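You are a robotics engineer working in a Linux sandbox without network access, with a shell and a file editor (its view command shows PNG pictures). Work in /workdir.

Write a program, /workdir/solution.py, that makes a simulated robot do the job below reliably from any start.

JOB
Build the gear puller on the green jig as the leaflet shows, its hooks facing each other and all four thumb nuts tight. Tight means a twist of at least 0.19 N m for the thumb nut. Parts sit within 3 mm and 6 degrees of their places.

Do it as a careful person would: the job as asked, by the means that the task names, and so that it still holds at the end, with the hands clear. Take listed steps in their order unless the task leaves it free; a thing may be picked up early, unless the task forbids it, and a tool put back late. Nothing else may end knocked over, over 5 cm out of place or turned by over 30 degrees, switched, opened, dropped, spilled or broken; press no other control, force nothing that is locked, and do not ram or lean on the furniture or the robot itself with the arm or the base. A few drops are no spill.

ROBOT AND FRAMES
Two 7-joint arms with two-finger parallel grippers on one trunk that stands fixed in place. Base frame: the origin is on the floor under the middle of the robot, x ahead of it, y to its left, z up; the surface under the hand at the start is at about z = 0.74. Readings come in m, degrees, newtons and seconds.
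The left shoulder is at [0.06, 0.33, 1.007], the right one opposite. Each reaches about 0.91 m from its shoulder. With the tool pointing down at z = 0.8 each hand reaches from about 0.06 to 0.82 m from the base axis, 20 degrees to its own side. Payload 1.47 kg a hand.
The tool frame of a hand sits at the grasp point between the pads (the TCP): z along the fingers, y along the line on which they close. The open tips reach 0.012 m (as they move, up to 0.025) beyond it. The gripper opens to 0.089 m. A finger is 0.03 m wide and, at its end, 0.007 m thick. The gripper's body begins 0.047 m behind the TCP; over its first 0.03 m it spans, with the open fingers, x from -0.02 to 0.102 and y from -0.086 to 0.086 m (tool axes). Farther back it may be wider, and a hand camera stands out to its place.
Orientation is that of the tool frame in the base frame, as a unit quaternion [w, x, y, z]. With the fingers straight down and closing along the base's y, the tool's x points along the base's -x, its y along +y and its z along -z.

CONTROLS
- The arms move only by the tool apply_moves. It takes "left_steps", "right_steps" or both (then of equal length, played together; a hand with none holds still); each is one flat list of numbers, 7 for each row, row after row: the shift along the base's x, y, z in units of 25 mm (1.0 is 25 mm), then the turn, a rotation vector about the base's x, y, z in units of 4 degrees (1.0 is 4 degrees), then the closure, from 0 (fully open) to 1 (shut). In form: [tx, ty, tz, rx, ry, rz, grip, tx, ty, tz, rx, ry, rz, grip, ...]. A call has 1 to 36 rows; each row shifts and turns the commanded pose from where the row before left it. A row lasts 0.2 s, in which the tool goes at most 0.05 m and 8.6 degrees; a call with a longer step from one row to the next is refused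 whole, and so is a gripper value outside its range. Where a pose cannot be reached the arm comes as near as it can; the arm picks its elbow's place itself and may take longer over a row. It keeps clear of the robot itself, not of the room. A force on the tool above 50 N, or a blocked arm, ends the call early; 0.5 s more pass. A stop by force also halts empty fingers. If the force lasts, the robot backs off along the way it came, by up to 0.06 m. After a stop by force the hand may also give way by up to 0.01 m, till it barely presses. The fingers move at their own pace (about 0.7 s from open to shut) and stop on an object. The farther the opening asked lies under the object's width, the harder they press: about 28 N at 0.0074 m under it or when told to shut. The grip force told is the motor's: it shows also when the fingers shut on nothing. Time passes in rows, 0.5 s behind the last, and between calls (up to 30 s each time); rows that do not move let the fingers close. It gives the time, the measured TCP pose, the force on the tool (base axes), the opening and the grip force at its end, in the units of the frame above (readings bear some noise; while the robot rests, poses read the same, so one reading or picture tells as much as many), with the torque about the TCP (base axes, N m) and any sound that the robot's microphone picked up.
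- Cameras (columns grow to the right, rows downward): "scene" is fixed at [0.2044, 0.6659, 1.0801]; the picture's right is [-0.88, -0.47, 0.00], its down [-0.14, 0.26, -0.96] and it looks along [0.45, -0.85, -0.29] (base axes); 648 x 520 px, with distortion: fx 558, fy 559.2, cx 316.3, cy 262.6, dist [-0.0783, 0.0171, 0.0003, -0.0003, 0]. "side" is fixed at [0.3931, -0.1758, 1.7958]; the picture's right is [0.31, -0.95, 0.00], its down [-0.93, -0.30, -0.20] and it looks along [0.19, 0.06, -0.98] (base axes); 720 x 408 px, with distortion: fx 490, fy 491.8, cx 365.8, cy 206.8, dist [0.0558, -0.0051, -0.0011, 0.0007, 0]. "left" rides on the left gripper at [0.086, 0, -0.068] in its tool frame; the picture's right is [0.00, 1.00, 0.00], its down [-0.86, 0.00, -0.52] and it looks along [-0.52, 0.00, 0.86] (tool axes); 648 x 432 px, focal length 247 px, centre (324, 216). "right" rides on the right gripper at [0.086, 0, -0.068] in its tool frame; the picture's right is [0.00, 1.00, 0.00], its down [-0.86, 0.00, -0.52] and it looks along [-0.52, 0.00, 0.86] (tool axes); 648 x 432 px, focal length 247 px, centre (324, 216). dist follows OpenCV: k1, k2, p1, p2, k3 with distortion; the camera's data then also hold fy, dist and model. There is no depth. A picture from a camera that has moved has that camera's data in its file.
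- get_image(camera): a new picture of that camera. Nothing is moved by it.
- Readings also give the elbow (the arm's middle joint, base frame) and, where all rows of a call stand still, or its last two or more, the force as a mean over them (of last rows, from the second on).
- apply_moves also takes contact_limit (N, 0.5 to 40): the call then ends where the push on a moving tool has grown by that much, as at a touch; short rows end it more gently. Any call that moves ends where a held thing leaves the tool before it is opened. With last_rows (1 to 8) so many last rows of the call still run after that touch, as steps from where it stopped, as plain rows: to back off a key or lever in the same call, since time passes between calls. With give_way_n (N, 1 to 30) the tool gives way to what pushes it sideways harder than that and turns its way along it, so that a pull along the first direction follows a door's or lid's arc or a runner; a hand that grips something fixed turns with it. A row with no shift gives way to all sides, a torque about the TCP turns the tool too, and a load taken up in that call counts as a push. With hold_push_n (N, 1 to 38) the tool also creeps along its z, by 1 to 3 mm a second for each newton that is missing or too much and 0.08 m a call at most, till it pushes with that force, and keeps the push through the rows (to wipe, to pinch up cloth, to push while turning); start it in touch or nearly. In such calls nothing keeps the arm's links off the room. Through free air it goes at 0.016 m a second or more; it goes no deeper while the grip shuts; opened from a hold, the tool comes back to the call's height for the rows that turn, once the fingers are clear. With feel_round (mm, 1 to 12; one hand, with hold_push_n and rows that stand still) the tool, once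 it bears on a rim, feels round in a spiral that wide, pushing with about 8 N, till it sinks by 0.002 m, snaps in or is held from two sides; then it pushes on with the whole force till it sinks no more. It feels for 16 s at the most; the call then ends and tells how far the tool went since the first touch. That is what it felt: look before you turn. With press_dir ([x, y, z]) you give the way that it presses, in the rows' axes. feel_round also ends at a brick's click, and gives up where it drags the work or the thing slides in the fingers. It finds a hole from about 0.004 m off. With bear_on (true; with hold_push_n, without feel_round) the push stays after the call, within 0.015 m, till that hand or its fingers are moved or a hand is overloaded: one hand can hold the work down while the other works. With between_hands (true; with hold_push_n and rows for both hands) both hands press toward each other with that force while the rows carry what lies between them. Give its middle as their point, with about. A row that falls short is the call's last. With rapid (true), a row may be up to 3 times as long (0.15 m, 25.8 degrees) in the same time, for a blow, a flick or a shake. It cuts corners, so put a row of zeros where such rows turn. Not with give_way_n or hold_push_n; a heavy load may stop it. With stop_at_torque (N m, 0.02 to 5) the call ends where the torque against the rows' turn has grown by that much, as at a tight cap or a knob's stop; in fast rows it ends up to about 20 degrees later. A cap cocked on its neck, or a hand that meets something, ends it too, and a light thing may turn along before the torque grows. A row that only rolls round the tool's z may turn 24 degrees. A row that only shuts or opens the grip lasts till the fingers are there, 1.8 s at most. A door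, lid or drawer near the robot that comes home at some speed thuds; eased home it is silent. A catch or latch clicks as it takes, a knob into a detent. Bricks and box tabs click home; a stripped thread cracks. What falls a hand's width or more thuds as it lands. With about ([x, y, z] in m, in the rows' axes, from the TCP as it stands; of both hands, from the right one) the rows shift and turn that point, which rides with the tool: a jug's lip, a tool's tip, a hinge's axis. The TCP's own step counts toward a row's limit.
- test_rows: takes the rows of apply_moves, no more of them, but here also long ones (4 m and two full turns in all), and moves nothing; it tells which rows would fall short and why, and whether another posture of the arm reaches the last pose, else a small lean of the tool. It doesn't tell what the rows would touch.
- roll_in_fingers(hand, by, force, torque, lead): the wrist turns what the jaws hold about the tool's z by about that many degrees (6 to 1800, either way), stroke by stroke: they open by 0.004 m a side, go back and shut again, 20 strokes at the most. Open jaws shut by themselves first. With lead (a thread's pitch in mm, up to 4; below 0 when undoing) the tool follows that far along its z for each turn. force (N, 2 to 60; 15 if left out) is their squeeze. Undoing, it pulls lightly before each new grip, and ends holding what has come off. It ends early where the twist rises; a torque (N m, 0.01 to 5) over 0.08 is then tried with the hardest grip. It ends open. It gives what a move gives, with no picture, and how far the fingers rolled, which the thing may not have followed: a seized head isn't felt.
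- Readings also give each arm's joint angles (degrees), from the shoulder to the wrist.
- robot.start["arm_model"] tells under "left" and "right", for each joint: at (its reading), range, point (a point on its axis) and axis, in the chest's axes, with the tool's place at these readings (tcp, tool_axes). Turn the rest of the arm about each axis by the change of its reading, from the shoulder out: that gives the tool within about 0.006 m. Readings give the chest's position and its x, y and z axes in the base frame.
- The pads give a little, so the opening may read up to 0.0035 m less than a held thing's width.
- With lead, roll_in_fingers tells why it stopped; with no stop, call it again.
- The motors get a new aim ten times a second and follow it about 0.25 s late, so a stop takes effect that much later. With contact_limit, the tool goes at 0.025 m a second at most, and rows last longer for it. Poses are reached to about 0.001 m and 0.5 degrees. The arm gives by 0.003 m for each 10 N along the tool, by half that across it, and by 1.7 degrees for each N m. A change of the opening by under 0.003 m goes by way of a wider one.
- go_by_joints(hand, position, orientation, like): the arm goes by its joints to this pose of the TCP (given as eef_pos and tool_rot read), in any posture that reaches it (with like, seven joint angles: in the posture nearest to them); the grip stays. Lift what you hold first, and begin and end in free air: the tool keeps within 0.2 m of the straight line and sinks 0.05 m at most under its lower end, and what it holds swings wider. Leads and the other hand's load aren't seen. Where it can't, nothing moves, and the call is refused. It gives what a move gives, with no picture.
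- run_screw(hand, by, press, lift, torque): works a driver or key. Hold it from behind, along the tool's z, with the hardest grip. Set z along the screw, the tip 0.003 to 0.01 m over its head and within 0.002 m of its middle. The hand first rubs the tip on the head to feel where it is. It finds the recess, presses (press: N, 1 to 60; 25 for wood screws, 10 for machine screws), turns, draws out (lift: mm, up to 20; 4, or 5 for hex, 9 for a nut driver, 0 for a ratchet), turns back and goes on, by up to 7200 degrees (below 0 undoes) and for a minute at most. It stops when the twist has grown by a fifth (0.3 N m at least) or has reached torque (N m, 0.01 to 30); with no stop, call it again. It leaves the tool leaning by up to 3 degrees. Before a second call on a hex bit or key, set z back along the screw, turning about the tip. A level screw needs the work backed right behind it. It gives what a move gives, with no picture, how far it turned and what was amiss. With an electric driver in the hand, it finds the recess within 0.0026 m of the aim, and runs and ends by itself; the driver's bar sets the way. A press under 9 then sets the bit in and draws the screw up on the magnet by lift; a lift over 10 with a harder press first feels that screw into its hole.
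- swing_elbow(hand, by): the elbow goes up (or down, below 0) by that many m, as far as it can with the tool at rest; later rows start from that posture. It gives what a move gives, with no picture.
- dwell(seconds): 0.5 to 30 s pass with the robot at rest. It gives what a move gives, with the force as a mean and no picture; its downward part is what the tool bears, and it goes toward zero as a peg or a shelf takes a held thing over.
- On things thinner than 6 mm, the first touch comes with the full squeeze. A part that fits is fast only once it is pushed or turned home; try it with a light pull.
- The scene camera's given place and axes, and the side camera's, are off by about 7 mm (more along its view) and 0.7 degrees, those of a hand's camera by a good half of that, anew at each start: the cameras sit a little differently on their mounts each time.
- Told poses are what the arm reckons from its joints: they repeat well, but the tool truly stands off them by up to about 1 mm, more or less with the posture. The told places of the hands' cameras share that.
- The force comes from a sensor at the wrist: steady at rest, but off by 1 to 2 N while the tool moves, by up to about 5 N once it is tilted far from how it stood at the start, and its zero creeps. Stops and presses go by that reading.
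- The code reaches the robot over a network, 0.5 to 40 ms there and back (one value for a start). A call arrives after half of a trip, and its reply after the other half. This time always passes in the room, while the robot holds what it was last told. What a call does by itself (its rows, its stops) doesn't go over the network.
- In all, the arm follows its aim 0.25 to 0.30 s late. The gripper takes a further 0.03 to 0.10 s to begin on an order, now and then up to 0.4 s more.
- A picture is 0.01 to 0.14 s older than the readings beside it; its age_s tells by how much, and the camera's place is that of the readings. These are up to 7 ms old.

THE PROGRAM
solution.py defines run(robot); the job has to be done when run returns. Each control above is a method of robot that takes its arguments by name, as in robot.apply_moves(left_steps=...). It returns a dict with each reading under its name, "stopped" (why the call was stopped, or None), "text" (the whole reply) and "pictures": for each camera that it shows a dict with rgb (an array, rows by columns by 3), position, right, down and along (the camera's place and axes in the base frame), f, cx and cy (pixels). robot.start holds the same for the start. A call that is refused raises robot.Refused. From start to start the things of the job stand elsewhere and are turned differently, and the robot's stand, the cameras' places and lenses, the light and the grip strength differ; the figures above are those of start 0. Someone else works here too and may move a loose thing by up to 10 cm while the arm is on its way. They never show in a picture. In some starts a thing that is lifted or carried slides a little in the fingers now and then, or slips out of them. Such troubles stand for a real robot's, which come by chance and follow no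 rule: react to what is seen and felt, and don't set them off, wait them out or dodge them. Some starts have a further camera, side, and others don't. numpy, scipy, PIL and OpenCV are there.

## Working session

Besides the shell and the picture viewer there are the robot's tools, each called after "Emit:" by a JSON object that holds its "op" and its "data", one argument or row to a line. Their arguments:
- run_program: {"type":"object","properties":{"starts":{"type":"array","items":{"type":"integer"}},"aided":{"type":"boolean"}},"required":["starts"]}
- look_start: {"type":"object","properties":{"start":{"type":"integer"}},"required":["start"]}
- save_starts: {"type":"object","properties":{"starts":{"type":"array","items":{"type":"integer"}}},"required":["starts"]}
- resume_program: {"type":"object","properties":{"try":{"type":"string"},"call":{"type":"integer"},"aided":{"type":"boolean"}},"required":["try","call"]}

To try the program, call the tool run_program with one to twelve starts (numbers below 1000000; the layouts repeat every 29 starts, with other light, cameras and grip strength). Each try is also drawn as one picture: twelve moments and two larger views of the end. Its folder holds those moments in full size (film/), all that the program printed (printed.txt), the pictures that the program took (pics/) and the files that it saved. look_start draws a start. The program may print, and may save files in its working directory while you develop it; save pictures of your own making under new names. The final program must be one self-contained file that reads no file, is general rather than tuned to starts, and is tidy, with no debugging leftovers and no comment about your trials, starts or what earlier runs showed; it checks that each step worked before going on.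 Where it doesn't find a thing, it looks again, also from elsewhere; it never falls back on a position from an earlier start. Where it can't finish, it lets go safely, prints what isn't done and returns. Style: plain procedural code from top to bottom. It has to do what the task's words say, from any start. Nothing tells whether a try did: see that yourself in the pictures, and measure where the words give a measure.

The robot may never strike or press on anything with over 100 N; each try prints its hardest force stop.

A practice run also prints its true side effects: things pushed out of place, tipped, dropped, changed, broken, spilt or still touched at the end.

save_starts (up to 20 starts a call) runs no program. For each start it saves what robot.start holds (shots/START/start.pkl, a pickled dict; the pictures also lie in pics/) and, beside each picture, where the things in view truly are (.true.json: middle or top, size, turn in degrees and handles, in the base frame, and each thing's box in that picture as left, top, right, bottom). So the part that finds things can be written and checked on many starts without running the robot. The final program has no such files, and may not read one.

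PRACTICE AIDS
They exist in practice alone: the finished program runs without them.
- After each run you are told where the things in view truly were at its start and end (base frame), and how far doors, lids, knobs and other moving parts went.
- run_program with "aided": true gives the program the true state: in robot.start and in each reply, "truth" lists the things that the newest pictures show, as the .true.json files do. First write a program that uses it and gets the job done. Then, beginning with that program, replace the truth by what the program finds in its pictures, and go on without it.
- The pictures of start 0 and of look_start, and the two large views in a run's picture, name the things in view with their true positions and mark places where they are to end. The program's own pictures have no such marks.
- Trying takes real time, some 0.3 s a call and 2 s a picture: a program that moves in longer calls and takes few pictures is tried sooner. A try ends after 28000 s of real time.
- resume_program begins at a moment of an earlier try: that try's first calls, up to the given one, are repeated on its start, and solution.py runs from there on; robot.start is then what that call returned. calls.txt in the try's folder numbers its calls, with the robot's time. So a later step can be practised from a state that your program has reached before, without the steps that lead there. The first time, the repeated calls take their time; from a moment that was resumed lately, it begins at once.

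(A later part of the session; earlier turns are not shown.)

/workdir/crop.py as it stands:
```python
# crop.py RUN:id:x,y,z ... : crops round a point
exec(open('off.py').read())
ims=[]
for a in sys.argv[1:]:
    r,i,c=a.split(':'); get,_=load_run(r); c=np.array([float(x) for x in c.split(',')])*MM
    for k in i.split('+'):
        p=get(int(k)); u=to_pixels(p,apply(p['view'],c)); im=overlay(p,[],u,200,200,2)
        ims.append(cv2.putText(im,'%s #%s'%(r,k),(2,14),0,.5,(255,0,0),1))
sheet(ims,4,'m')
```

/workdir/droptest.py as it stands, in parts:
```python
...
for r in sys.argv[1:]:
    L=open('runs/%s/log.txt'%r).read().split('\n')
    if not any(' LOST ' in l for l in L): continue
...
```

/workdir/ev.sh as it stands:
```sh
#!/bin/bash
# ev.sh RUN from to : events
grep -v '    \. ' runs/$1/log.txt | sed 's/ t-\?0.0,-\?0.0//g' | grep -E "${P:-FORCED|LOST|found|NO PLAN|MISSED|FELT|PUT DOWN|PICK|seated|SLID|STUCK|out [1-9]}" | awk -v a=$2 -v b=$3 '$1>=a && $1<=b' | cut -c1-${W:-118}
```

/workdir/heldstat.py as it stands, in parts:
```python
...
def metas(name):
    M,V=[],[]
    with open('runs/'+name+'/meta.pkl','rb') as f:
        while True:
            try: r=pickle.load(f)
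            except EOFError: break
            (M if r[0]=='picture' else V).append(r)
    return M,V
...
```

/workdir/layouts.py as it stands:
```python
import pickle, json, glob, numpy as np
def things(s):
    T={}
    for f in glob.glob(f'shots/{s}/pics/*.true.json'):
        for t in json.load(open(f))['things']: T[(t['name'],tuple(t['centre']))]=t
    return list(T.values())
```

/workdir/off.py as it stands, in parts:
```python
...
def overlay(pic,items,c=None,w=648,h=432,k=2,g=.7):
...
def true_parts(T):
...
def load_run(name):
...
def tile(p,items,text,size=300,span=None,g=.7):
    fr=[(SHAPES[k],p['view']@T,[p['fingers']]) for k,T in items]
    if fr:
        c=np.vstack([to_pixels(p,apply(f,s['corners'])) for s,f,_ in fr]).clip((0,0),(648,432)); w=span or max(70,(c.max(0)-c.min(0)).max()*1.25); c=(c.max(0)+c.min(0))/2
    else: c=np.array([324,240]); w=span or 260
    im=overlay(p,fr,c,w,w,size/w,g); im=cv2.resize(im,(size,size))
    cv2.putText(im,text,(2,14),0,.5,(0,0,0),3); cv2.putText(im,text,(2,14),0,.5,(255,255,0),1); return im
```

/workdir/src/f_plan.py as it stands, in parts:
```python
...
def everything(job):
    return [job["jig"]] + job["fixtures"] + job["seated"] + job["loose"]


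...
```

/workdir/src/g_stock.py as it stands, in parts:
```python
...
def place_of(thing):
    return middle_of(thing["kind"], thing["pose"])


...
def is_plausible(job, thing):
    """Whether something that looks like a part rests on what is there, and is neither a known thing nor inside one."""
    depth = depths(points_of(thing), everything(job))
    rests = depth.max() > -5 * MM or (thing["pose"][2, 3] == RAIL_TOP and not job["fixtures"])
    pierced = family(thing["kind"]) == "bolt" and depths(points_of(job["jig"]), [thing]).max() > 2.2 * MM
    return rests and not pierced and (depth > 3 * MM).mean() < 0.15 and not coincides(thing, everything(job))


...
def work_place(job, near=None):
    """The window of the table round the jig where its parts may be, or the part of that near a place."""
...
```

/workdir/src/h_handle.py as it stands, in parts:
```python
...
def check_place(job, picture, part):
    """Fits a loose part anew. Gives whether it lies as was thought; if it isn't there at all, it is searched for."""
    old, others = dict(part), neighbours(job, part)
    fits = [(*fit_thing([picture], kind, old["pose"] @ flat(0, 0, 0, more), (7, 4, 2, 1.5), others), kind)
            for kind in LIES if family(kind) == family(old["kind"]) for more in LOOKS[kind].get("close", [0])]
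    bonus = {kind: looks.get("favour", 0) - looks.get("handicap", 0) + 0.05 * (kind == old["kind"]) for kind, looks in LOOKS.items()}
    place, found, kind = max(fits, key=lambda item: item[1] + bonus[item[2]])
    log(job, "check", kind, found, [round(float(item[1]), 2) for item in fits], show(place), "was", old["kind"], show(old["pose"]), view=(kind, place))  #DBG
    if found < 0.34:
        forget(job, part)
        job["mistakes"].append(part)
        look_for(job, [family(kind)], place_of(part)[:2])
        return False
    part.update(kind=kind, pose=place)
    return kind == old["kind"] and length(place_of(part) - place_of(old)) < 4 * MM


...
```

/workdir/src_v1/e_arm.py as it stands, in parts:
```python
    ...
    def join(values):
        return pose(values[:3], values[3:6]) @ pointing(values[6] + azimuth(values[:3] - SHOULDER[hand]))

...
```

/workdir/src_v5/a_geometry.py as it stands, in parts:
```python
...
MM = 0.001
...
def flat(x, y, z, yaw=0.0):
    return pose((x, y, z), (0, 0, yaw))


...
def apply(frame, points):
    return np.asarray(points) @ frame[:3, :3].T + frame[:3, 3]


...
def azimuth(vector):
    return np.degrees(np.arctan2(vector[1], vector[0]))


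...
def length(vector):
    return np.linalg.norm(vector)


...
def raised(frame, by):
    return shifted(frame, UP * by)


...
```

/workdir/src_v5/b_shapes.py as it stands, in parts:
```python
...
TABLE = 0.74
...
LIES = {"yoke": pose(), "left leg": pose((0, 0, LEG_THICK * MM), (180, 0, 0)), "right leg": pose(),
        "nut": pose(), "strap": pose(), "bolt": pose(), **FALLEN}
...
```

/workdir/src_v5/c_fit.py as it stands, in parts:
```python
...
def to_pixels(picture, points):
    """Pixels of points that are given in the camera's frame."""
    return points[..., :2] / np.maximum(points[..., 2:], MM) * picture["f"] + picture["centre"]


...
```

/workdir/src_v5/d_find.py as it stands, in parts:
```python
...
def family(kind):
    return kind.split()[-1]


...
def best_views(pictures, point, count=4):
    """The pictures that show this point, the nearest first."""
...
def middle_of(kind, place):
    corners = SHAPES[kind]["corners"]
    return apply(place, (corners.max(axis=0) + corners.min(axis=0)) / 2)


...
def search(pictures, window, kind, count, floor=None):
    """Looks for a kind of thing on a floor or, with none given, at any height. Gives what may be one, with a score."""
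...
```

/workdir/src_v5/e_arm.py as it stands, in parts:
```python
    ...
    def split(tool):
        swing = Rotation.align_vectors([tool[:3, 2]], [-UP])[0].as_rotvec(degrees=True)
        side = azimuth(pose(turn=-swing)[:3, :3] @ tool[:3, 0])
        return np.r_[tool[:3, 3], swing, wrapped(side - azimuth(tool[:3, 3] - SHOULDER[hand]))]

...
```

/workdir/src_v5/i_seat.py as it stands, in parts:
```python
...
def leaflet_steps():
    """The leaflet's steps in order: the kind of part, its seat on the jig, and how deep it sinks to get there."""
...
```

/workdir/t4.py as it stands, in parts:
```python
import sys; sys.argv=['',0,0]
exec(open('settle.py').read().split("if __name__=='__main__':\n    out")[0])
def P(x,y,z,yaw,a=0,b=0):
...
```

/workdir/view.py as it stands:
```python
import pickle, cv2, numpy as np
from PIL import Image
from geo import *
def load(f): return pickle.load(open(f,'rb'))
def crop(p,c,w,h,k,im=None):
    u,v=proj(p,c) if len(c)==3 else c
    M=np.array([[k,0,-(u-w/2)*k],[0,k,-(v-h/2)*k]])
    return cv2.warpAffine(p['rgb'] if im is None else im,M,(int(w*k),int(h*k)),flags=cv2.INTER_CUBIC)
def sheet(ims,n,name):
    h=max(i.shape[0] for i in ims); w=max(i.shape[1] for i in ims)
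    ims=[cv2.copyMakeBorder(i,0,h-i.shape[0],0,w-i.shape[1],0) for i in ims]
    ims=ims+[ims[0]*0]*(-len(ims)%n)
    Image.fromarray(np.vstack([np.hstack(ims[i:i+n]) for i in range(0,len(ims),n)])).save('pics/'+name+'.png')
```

View /workdir/pics/m.png

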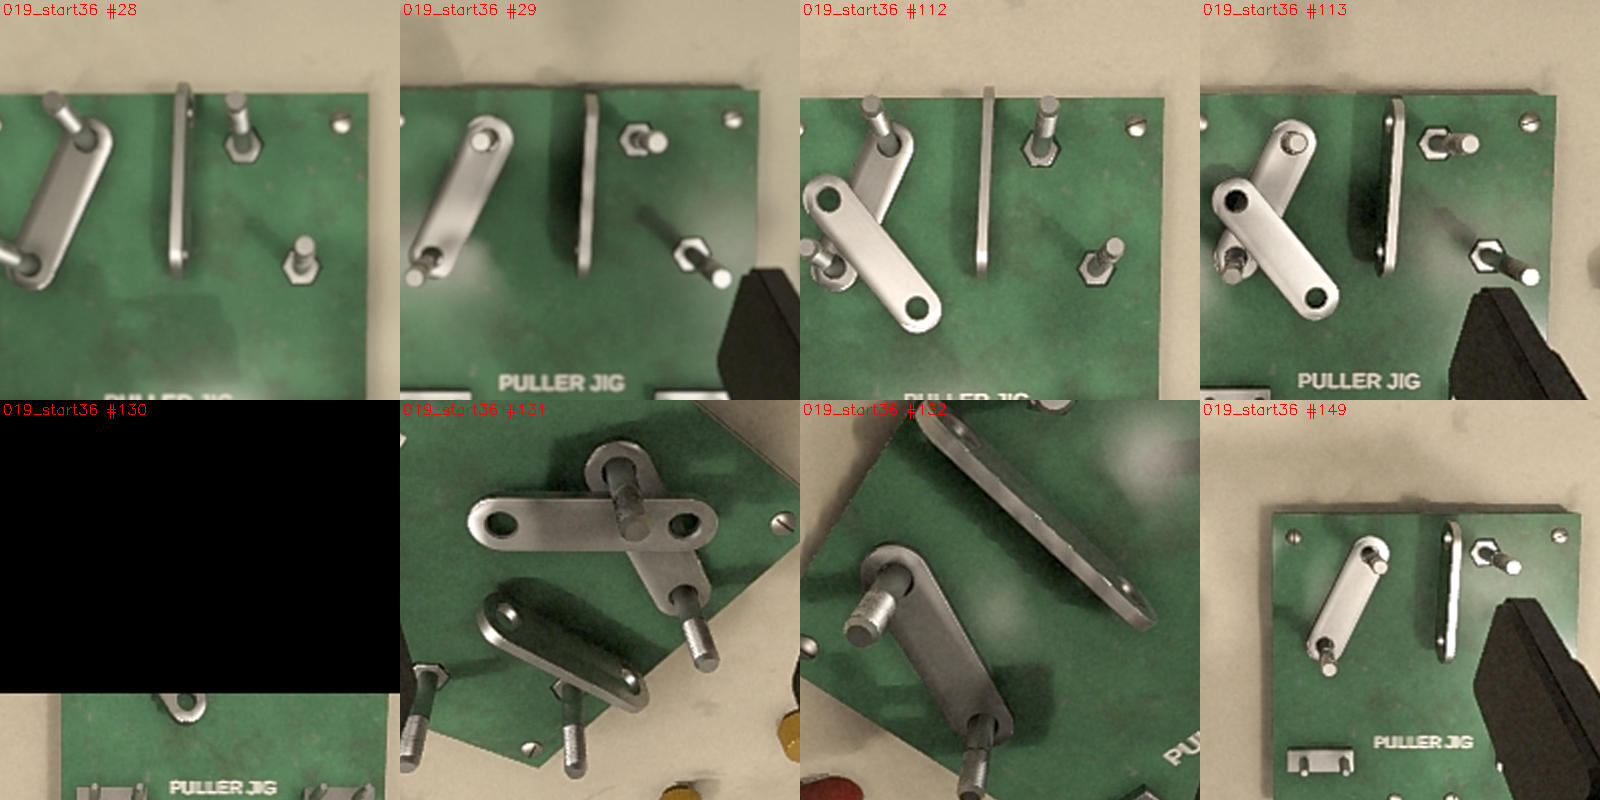

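```bash
cd /workdir && P='.' W=130 ./ev.sh 019_start45 106 232 | grep -v LOOK | head -14; echo; P='FORCED|LOST|found|MISSED|NO PLAN|FELT' W=100 ./ev.sh 019_start46 80 900; echo; P='FORCED|LOST|found|MISSED|NO PLAN|PUT|PICK|check' W=120 ./ev.sh 019_start38 500 900 | tail -9; echo;  P='FORCED|LOST|found|MISSED|NO PLAN|PUT|PICK|FELT' W=110 ./ev.sh 019_start33 750 1200 | head -20
```

```text
 106.5 #15 LOST bolt
 127.0 #18    not lying bolt 0.447 (527.1 139.9 752.0 y90.4) False
 127.0 #18    not lying bolt 0.447 (549.0 65.4 740.0 y-2.4) False
 127.0 #18    not lying bolt 0.423 (526.9 25.5 752.0 y90.1) False
 150.3 #22    not lying bolt 0.447 (527.1 139.9 752.0 y90.4) False
 150.3 #22    not lying bolt 0.447 (549.0 65.4 740.0 y-2.4) False
 150.3 #22    not lying bolt 0.423 (526.9 25.5 752.0 y90.1) False
 214.2 #34    not lying bolt 0.447 (527.1 139.9 752.0 y90.4) False
 214.2 #34    not lying bolt 0.447 (549.0 65.4 740.0 y-2.4) False
 214.2 #34    not lying bolt 0.442 (522.8 26.1 752.0 y89.9) False
 214.2 #34 found lying bolt 0.436 (551.4 67.9 752.0 y-4.2)
 214.2 #34    not lying bolt 0.423 (526.9 25.5 752.0 y90.1) False
 214.2 #34 PICK lying bolt left True 22.1 (563.6 67.0 782.2 y-4.2 t31.9,-2.2) 0.02 0.001
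 231.7 #35 check lying bolt 0.279 [0.21, 0.19, 0.21, 0.28] (547.8 67.7 752.0 y-4.6) was lying bolt (551.4 67.9 752.0 y-4.2)

 128.0 #16 FELT ['clock: 128.0', "left joints allow a turn about the tool's z of: [200.0, -170.0]", 
 171.0 #21 FORCED DROP bolt 6 12 (653.7 -53.1 843.5 y8.5 t-17.8,-2.5)
 172.0 #21 LOST bolt
 184.8 #24 found bolt 0.655 (691.6 -17.5 752.0 y62.0)
 223.3 #26 FELT ['clock: 223.3', "right joints allow a turn about the tool's z of: [200.0, -190.0]",
 278.2 #31 FORCED DROP strap 13 20 (675.0 3.8 826.9 y3.4 t-1.7,-0.3)
 279.6 #31 LOST strap
 294.6 #34 found strap 0.611 (683.6 43.1 752.0 y158.5)
 342.0 #36 MISSED 0
 371.2 #40 found strap 0.657 (664.0 28.3 755.0 y152.8)
 418.9 #42 FORCED DROP strap 7 13 (643.7 -9.4 825.6 y27.2 t0.1,0.0)
 420.1 #42 LOST strap
 434.2 #45 found strap 0.662 (628.7 89.0 740.0 y172.7)
 459.7 #46 LOST strap
 481.1 #49 found strap 0.588 (670.8 265.8 755.0 y133.0)
 524.6 #53 FORCED DROP yoke 7 11 (689.4 -15.5 817.2 y0.0 t-0.1,0.1)
 526.0 #53 LOST yoke
 545.5 #56 found yoke 0.606 (714.3 28.7 751.1 y2.7 t10.6,0.2)
 585.1 #58 LOST yoke
 603.3 #61 found yoke 0.757 (425.5 35.0 740.0 y-29.1)
 623.0 #62 FORCED DROP yoke 7 14 (599.0 1.0 819.6 y-8.9 t-11.2,1.9)
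 624.3 #62 LOST yoke
 639.1 #65 found yoke 0.607 (518.4 16.6 746.4 y-7.0 t-7.2,9.5)
 684.5 #67 FORCED DROP yoke 18 21 (688.9 -15.7 818.4 y-0.2 t-0.0,-0.3)
 685.9 #67 LOST yoke
 706.7 #70 found yoke 0.644 (669.7 -6.9 755.0 y-4.1)
 744.5 #72 FORCED DROP yoke 12 22 (591.3 5.5 818.1 y42.3 t-5.5,-4.0)
 745.9 #72 LOST yoke
 766.9 #75 found yoke 0.606 (538.8 17.0 752.0 y31.4)
 847.2 #79 FELT ['clock: 847.2', "left joints allow a turn about the tool's z of: [210.0, -150.0]", 

 507.5 #56 FORCED DROP nut 5 8 (591.3 -120.6 827.9 y14.9)
 508.6 #56 LOST nut
 724.6 #97 NO PLAN

 752.8 #71 PICK nut right True 0.0272 (575.6 -205.3 768.4 y15.0) 0.0355 0.0035
 767.6 #72 FORCED DROP nut 9 12 (590.8 -9.1 827.3 y30.2 t0.1,-0.2)
 768.5 #72 LOST nut
 985.2 #113 found lying nut 0.49 (646.9 -13.4 781.5 y0.2 t-18.0,0.1)
 985.2 #113 PICK nut right False 38.5 (788.1 -137.3 770.6 y0.5 t-24.0,-0.2) 0.0355 0.0015
1016.7 #114 PUT DOWN nut (575.6 -205.3 740.0 y0.0) (565.9 -205.3 770.4 y-0.0 t-24.0,0.0)
1026.7 #114 PICK nut right True 0.0272 (575.6 -205.3 768.4 y15.0) 0.0355 0.0035
1041.3 #115 FORCED DROP nut 6 12 (586.8 -65.3 828.3 y26.5 t0.1,-0.1)
1042.2 #115 LOST nut
1060.9 #118 found nut 0.626 (557.8 -120.8 768.7 y-0.0 t1.8,3.4)
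1060.9 #118 PICK nut right False 25.1 (558.7 -119.2 797.1 y14.9 t1.8,3.4) 0.0355 0.0035
1069.7 #119 PICK upturned nut right False 29.4 (556.4 -120.1 795.1 y14.9 t1.8,3.4) 0.0355 0.0015
1076.4 #120 PUT DOWN upturned nut (575.6 -205.3 740.0 y0.0) (575.4 -205.3 766.5 y15.0)
1085.1 #120 PICK upturned nut right True 2.16 (575.6 -205.3 776.8 y15.0) 0.0281 0.0118
1101.1 #124 found nut 0.69 (581.7 -201.3 740.0 y0.1)
1101.1 #124 PICK nut right True 0.0252 (581.7 -201.3 768.4 y15.1) 0.0355 0.0035
1109.8 #125 PICK upturned nut right True 2.15 (581.5 -201.2 776.8 y14.9) 0.0281 0.0118
1133.6 #126 PUT DOWN nut (555.6 74.7 740.0 y150.0) (555.6 74.7 771.4 y-30.0)
1145.2 #126 PICK nut left True 0.0606 (555.6 74.7 768.4 y-30.0) 0.0355 0.0035
1155.9 #127 FORCED DROP nut 7 9 (589.6 -9.0 822.3 y-29.8 t0.0,0.1)
```

```bash
cd /workdir && python3 crop.py 019_start45:17+35:552,65,757 019_start46:33+36:683,20,760 019_start38:57+58:606,-160,752 019_start32:85+86:655,-82,764 && P='FORCED|LOST|found|MISSED|NO PLAN|PUT|PICK|FELT|SEAT|down' W=110 ./ev.sh 019_start33 1155 1400 | head -12; for s in 32 34 43; do P='FORCED|LOST|found|MISSED|NO PLAN|PICK|not lying' W=110 ./ev.sh 019_start$s 0 3000 | awk '/FORCED DROP nut/{buf=""} {buf=buf $0 "\n"} END{printf "%s", buf}' | head -9; echo; done
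```

```text
1155.9 #127 FORCED DROP nut 7 9 (589.6 -9.0 822.3 y-29.8 t0.0,0.1)
1157.0 #127 LOST nut
1179.4 #130 found nut 0.711 (591.1 -9.7 783.4 y-0.0 t-0.2,-0.2)
1179.4 #130 PICK nut right False 25 (591.0 -9.8 811.9 y30.0 t-0.2,-0.2) 0.0355 0.0035
1196.2 #131 PUT DOWN nut (575.6 -205.3 740.0 y0.0) (575.1 -205.5 767.8 y30.0)
1205.0 #131 PICK nut right True 0.0272 (575.6 -205.3 768.4 y15.0) 0.0355 0.0035
 813.1 #83 FORCED DROP nut 10 12 (640.6 -120.6 823.0 y15.2)
 814.3 #83 LOST nut
 830.9 #86 found lying nut 0.584 (656.4 -83.7 752.0 y-64.8)
 830.9 #86 NO PLAN
1050.5 #127    not lying nut 0.504 (656.3 -84.0 752.0 y-64.4) True
1050.5 #127 NO PLAN
1245.5 #161 found lying nut 0.543 (656.1 -83.6 752.0 y-64.1)
1245.5 #161 NO PLAN
1277.3 #164    not lying nut 0.427 (655.5 -86.5 755.0 y23.9) True

 595.3 #68 FORCED DROP nut 7 10 (639.9 -46.0 827.9 y30.1 t0.1,-0.2)
 596.5 #68 LOST nut
 609.7 #71    not lying nut 0.433 (627.1 -73.5 757.1 y116.1 t17.9,21.9) True
 631.7 #75    not lying nut 0.433 (627.1 -73.5 757.1 y116.1 t17.9,21.9) True
 694.6 #87    not lying nut 0.433 (627.1 -73.5 757.1 y116.1 t17.9,21.9) True
 803.5 #109 found upturned nut 0.462 (777.7 -124.8 746.0 y-0.4 t5.3,1.5)
 803.5 #109    not lying nut 0.433 (627.1 -73.5 757.1 y116.1 t17.9,21.9) True
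 803.5 #109 PICK upturned nut right False 46.9 (769.8 -126.8 777.5 y14.7 t-17.9,-4.5) 0.0355 0.0015
 838.4 #110 MISSED 0

 763.0 #84 FORCED DROP nut 12 14 (689.6 3.3 824.3 y30.0 t-0.1,-0.0)
 763.9 #84 LOST nut
 788.1 #87 found nut 0.765 (689.8 3.5 783.6 y0.1 t0.2,-0.3)
 788.1 #87 PICK nut left False 27.7 (688.2 4.3 811.5 y-29.9 t-5.0,2.7) 0.0355 0.0015
 812.4 #88 PICK nut left True 2.21 (624.8 -104.8 768.4 y-45.0) 0.0355 0.0035
 832.8 #91 PICK nut left True 6.86 (425.0 -54.8 768.4 y-45.3) 0.0355 0.0035
 857.0 #94 NO PLAN
 872.2 #97    not lying nut 0.423 (656.3 59.2 753.9 y7.3 t10.1,13.9) True
 897.4 #101    not lying nut 0.502 (660.5 59.2 752.0 y-83.4) True
```

View /workdir/pics/m.png

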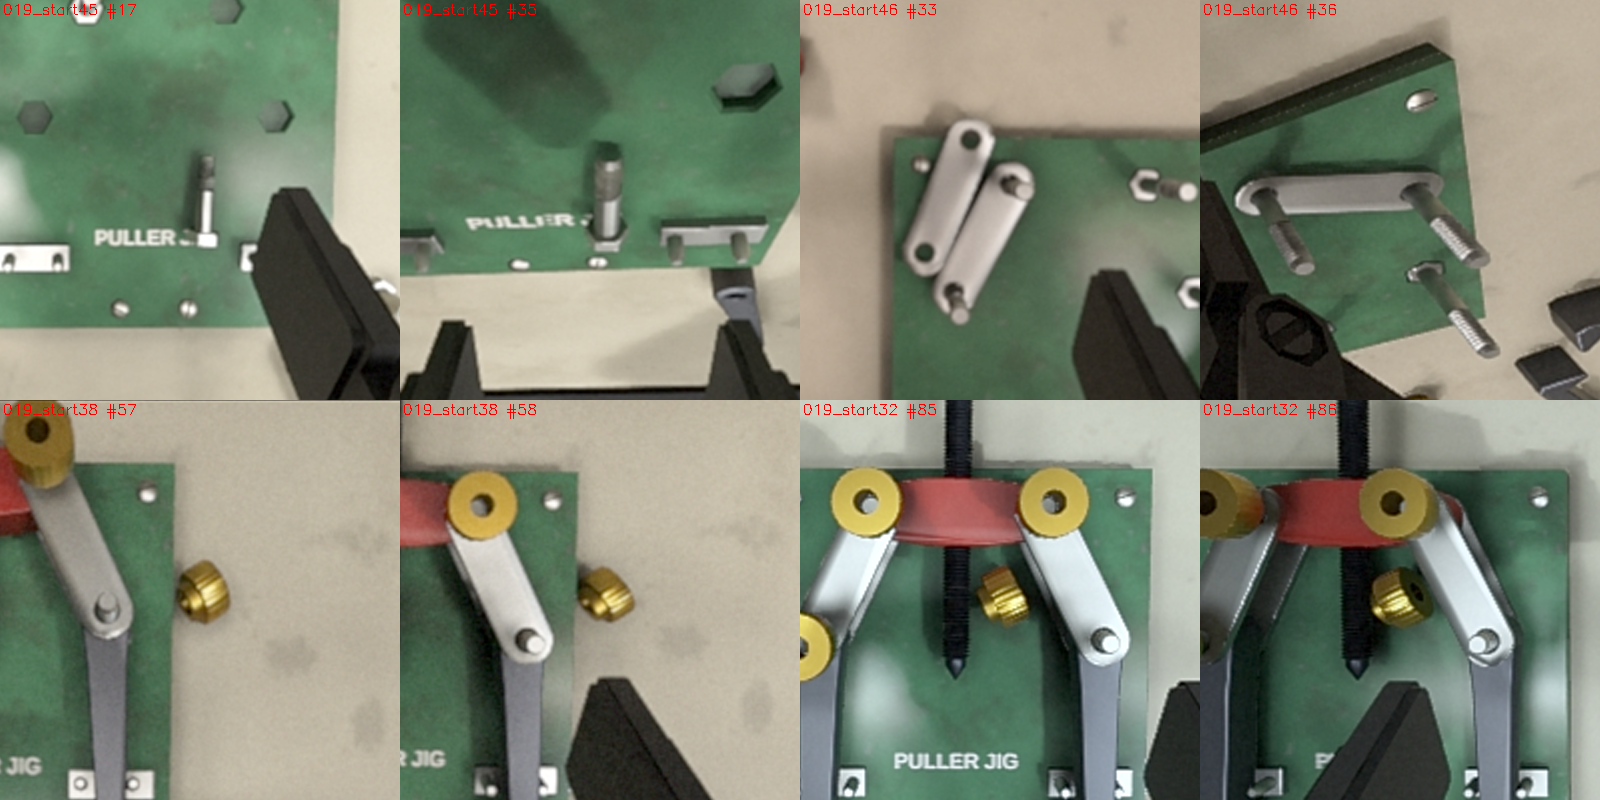

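```bash
cd /workdir && cat > mkdrops.py <<'E'
# dataset of drops: run, picture ids, true pose of the dropped part, world
exec(open('off.py').read())
import os,re
out=[]
for r in sorted(os.listdir('runs')):
    if not r.startswith(tuple(sys.argv[1:])) or not os.path.exists('runs/%s/meta.pkl'%r): continue
    L=open('runs/%s/log.txt'%r).read().split('\n'); metas=[]
    with open('runs/%s/meta.pkl'%r,'rb') as f:
        while True:
            try: x=pickle.load(f)
            except EOFError: break
            if x[0]=='picture': metas.append(x)
    for i,l in enumerate(L):
        if ' LOST ' not in l: continue
        fam=l.split()[-1]; n=int(l.split()[1][1:]); nx=next((x for x in L[i:] if 'LOOK' in x),'')
        if 'NEAR' not in nx or n+3>=len(metas): continue
        near=np.array([float(v) for v in nx.rsplit('[',1)[1].rstrip(']').split()])
        before=[t for m in metas[:n+1] for t in m[4] or [] if t['name'].endswith(fam)]
        last=[t for t in metas[n][4] or [] if t['name'].endswith(fam)]
        U=[]
        for t in [t for m in metas[n+1:n+4] for t in m[4] or []]:
            if not any(u['name']==t['name'] and length(np.array(u['centre'])-t['centre'])<.004 for u in U): U.append(t)
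        new=[u for u in U if u['name'].endswith(fam) and not any(length(np.array(u['centre'])-t['centre'])<.0025 for t in before)]
        if len(new)==1: out.append(dict(run=r,n=n,fam=fam,near=near,true=new[0],others=[u for u in U if u is not new[0]],clock=l.split()[0]))
pickle.dump(out,open('dropset.pkl','wb'))
from collections import Counter
print(len(out),Counter((d['fam'],int(round(d['true']['tilt']/45)*45)) for d in out))
E
python3 mkdrops.py 014 015 017 019; cat > dtest.py <<'E'
# dtest.py FAM [tiltlo tilthi] [ids]: search on the first three near pictures
exec(open('off.py').read())
def log(*a,**k): pass
D=pickle.load(open('dropset.pkl','rb'))
def case(d):
    get,_=load_run(d['run']); job={'jig':{'kind':'jig','pose':get.jig},'fixtures':[],'seated':[],'loose':[],'mistakes':[],'reading':{'clock':0},'leaflet':get.leaflet}
    O=list(d['others'])
    for st in leaflet_steps():
        at=get.jig@st['seat']; m=middle_of(st['kind'],at)
        u=next((u for u in O if u['name'].endswith(family(st['kind'])) and length((np.array(u['centre'])-m)*[1,1,.6])<.007),None)
        if u: O.remove(u); job['seated'].append({'kind':st['kind'],'pose':raised(at,u['centre'][2]-m[2]) if st['kind']=='nut' else at})
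    job['loose']=[{'kind':k,'pose':p} for k,p in true_parts(O)]
    S=[]
    for l in open('runs/%s/log.txt'%d['run']):
        if ' found strap' in l and len(S)<4: S.append([float(v)*MM for v in l.split('(')[1].split()[:3]])
    S=np.array(S); job['fixtures']=[{'kind':'rest','pose':flat(*S.mean(0)[:2],TABLE,azimuth(np.linalg.svd(S-S.mean(0))[2][0]))}]
    return job,[get(d['n']+k) for k in (1,2,3)]
def run_search(job,P,d): return [t for k in LIES if family(k)==d['fam'] for t in search(P,work_place(job,d['near']),k,12)]
if __name__=='__main__':
    fam=sys.argv[1]; lo,hi=map(float,sys.argv[2:4]); ims=[]
    for n,d in enumerate(D):
        if d['fam']!=fam or not lo<=d['true']['tilt']<=hi or (sys.argv[4:] and str(n) not in sys.argv[4:]): continue
        job,P=case(d); t0=time.time(); c=np.array(d['true']['centre']); T=sorted(run_search(job,P,d),key=lambda t:-t['score'])
        good=[t for t in T if length(place_of(t)-c)<.007]; bad=[t for t in T if length(place_of(t)-c)>=.007 and is_plausible(job,t)]
        print(n,d['run'],'tilt',d['true']['tilt'],'z%.0f'%(c[2]/MM),'%.0fs'%(time.time()-t0),'|',' '.join('%s %.2f%s d%.1f'%(t['kind'][:5],t['score'],'' if is_plausible(job,t) else 'X',length(place_of(t)-c)/MM) for t in good[:2]),'| false',' '.join('%s %.2f d%.0f'%(t['kind'][:5],t['score'],length(place_of(t)-c)/MM) for t in bad[:1]),flush=True)
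        V=best_views(P,c)
        if V: ims.append(tile(V[0],[(t['kind'],t['pose']) for t in good[:1]],str(n),220) if good else cv2.putText(overlay(V[0],[],to_pixels(V[0],apply(V[0]['view'],c)),80,80,2.75),str(n),(2,14),0,.5,(255,0,0),1))
    sheet(ims,8,'m'+fam)
E
time (python3 dtest.py nut 0 180 > o1.txt & python3 dtest.py bolt 30 150 > o2.txt; wait); cat o1.txt o2.txt
```

```text
156 Counter({('strap', 0): 29, ('bolt', 90): 24, ('yoke', 0): 18, ('nut', 0): 18, ('nut', 90): 14, ('nut', 180): 11, ('bolt', 0): 10, ('leg', 0): 8, ('strap', 180): 8, ('leg', 180): 8, ('leg', 90): 5, ('strap', 45): 1, ('nut', 135): 1, ('strap', 90): 1})
17 014_start7 tilt 180 z747 2s | nut 0.73 d0.7 uptur 0.70 d1.1 | false lying 0.38 d211
21 015_start9 tilt 90 z752 2s | lying 0.54 d0.9 uptur 0.35 d2.9 | false lying 0.38 d130
27 017_start0 tilt 0 z748 2s | nut 0.71 d1.0 uptur 0.53 d3.7 | false nut 0.27 d280
28 017_start0 tilt 99 z765 2s | lying 0.52 d0.5 nut 0.36 d4.6 | false uptur 0.54 d222
52 017_start19 tilt 90 z752 3s | lying 0.54 d1.3 uptur 0.39 d0.6 | false lying 0.20 d61
67 017_start23 tilt 0 z791 3s | nut 0.79 d0.4 uptur 0.52 d3.9 | false lying 0.30 d84
80 017_start6 tilt 180 z747 1s | nut 0.68 d3.1 uptur 0.67 d0.8 | false lying 0.28 d186
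81 017_start6 tilt 0 z748 1s | nut 0.72 d0.7 uptur 0.51 d4.0 | false 
82 017_start6 tilt 180 z747 3s | nut 0.68 d3.2 uptur 0.67 d0.7 | false lying 0.29 d192
83 017_start6 tilt 180 z759 2s | nut 0.66 d3.7 uptur 0.64 d2.0 | false lying 0.30 d146
84 017_start6 tilt 90 z752 2s |  | false uptur 0.35 d497
88 017_start8 tilt 0 z748 1s | nut 0.77 d1.1 uptur 0.53 d1.3 | false nut 0.22 d238
89 017_start8 tilt 135 z754 3s | lying 0.51 d4.2 nut 0.47 d3.6 | false lying 0.31 d163
95 019_start32 tilt 180 z759 3s | nut 0.72 d0.7 uptur 0.67 d0.7 | false lying 0.27 d22
96 019_start32 tilt 90 z764 3s | lying 0.58 d0.7 nut 0.37 d5.9 | false lying 0.31 d56
99 019_start33 tilt 0 z784 2s | nut 0.59 d0.8 uptur 0.47 d4.1 | false nut 0.36 d200
100 019_start33 tilt 0 z760 3s | nut 0.70 d1.5 uptur 0.49 d2.9 | false lying 0.37 d208
101 019_start33 tilt 78 z764 3s | uptur 0.36 d3.0 nut 0.36 d5.1 | false lying 0.37 d225
102 019_start33 tilt 180 z780 3s | nut 0.63 d3.8 uptur 0.60 d0.2 | false lying 0.51 d78
103 019_start33 tilt 0 z791 4s | nut 0.70 d1.3 uptur 0.49 d4.0 | false lying 0.52 d52
106 019_start34 tilt 0 z791 3s | nut 0.67 d1.3 uptur 0.46 d4.4 | false lying 0.28 d32
107 019_start34 tilt 99 z765 2s | lying 0.44 d4.1 uptur 0.26 d2.5 | false lying 0.30 d100
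110 019_start36 tilt 0 z748 2s | nut 0.80 d1.3 uptur 0.57 d4.2 | false lying 0.30 d160
111 019_start36 tilt 180 z759 3s | nut 0.75 d3.4 uptur 0.71 d1.1 | false lying 0.38 d197
112 019_start36 tilt 180 z760 3s | uptur 0.66 d1.4 nut 0.65 d5.0 | false nut 0.22 d124
113 019_start36 tilt 0 z748 2s | nut 0.72 d0.8 uptur 0.48 d0.7 | false lying 0.46 d122
114 019_start38 tilt 90 z752 3s | uptur 0.39 d4.3 nut 0.38 d4.8 | false lying 0.32 d188
118 019_start39 tilt 0 z791 3s | nut 0.78 d0.6 uptur 0.53 d4.0 | false lying 0.37 d173
119 019_start39 tilt 90 z764 2s | lying 0.57 d0.5 nut 0.38 d1.9 | false nut 0.20 d92
120 019_start39 tilt 0 z791 3s | nut 0.78 d0.7 uptur 0.51 d4.4 | false lying 0.37 d58
121 019_start39 tilt 180 z747 2s | nut 0.73 d3.2 uptur 0.69 d0.9 | false lying 0.34 d156
122 019_start39 tilt 90 z764 3s | nut 0.36 d3.4 uptur 0.34 d2.0 | false lying 0.37 d91
126 019_start40 tilt 0 z748 3s | nut 0.68 d0.5 uptur 0.51 d3.5 | false lying 0.37 d180
127 019_start40 tilt 180 z747 2s | nut 0.65X d4.5 uptur 0.64 d1.3 | false 
128 019_start40 tilt 0 z791 2s | nut 0.73 d0.5 uptur 0.50 d3.9 | false lying 0.34 d43
133 019_start42 tilt 90 z752 1s | lying 0.54 d1.7 nut 0.41 d3.4 | false 
134 019_start42 tilt 180 z747 2s | uptur 0.65 d1.0 nut 0.58 d1.8 | false lying 0.36 d136
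135 019_start42 tilt 90 z752 3s | uptur 0.20 d5.5 | false lying 0.34 d8
139 019_start43 tilt 90 z764 2s | lying 0.36 d6.6 nut 0.33 d1.9 | false lying 0.38 d19
140 019_start43 tilt 0 z791 3s | nut 0.78 d0.5 uptur 0.53 d3.9 | false lying 0.51 d71
142 019_start44 tilt 0 z760 2s | nut 0.68 d1.1 uptur 0.48 d2.7 | false lying 0.38 d24
153 019_start46 tilt 0 z760 1s | nut 0.66 d2.1 uptur 0.47 d3.3 | false lying 0.30 d145
154 019_start46 tilt 90 z752 1s |  | false 
155 019_start46 tilt 0 z53 1s |  | false lying 0.25 d822
0 014_start13 tilt 95 z745 4s | lying 0.53 d1.7 | false bolt 0.33 d48
5 014_start2 tilt 95 z745 4s | lying 0.57 d2.1 | false lying 0.29 d165
6 014_start2 tilt 95 z745 4s | lying 0.57 d1.6 | false lying 0.39 d99
9 014_start26 tilt 97 z757 4s | lying 0.52 d1.6 | false lying 0.38 d29
19 015_start7 tilt 95 z745 4s | lying 0.67 d2.1 | false lying 0.44 d160
29 017_start1 tilt 95 z745 5s | lying 0.55 d1.9 | false bolt 0.29 d146
31 017_start1 tilt 89 z756 4s | lying 0.52 d2.5 | false lying 0.35 d18
32 017_start1 tilt 95 z745 5s |  | false lying 0.45 d143
34 017_start1 tilt 89 z756 4s | lying 0.50 d2.9 | false bolt 0.31 d142
44 017_start19 tilt 95 z745 4s | lying 0.44 d1.8 | false lying 0.37 d143
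45 017_start19 tilt 95 z745 4s | lying 0.52 d1.7 | false lying 0.39 d78
46 017_start19 tilt 95 z745 4s | lying 0.56 d1.6 | false bolt 0.35 d90
47 017_start19 tilt 95 z745 4s | lying 0.54 d1.7 | false lying 0.36 d167
54 017_start2 tilt 95 z745 4s | lying 0.61 d1.8 | false lying 0.40 d123
55 017_start2 tilt 95 z745 4s | lying 0.38 d4.9 | false lying 0.36 d201
56 017_start21 tilt 95 z745 4s | lying 0.59 d2.1 | false lying 0.42 d231
57 017_start21 tilt 95 z745 4s | lying 0.54 d2.1 | false lying 0.40 d92
58 017_start21 tilt 95 z745 4s | lying 0.57 d1.9 | false lying 0.37 d153
68 017_start24 tilt 95 z757 4s | lying 0.52 d1.8 | false lying 0.34 d181
72 017_start27 tilt 95 z745 5s | lying 0.63 d1.7 | false lying 0.34 d132
76 017_start6 tilt 95 z745 5s | lying 0.38 d3.1 | false bolt 0.30 d15
77 017_start6 tilt 95 z745 4s | lying 0.39X d3.6 | false lying 0.32 d160
136 019_start43 tilt 89 z756 4s | lying 0.55 d1.3 | false bolt 0.35 d162
143 019_start45 tilt 95 z757 4s |  | false lying 0.29 d129
real	1m46.502s
user	3m25.516s
sys	0m1.270s
```

```bash
cd /workdir && wc -l src/*.py
```

```text
  148 src/a_geometry.py
   86 src/b_shapes.py
   94 src/c_fit.py
  282 src/d_find.py
  206 src/e_arm.py
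  247 src/f_plan.py
  152 src/g_stock.py
  174 src/h_handle.py
  268 src/i_seat.py
   30 src/z_debug.py
 1687 total
```

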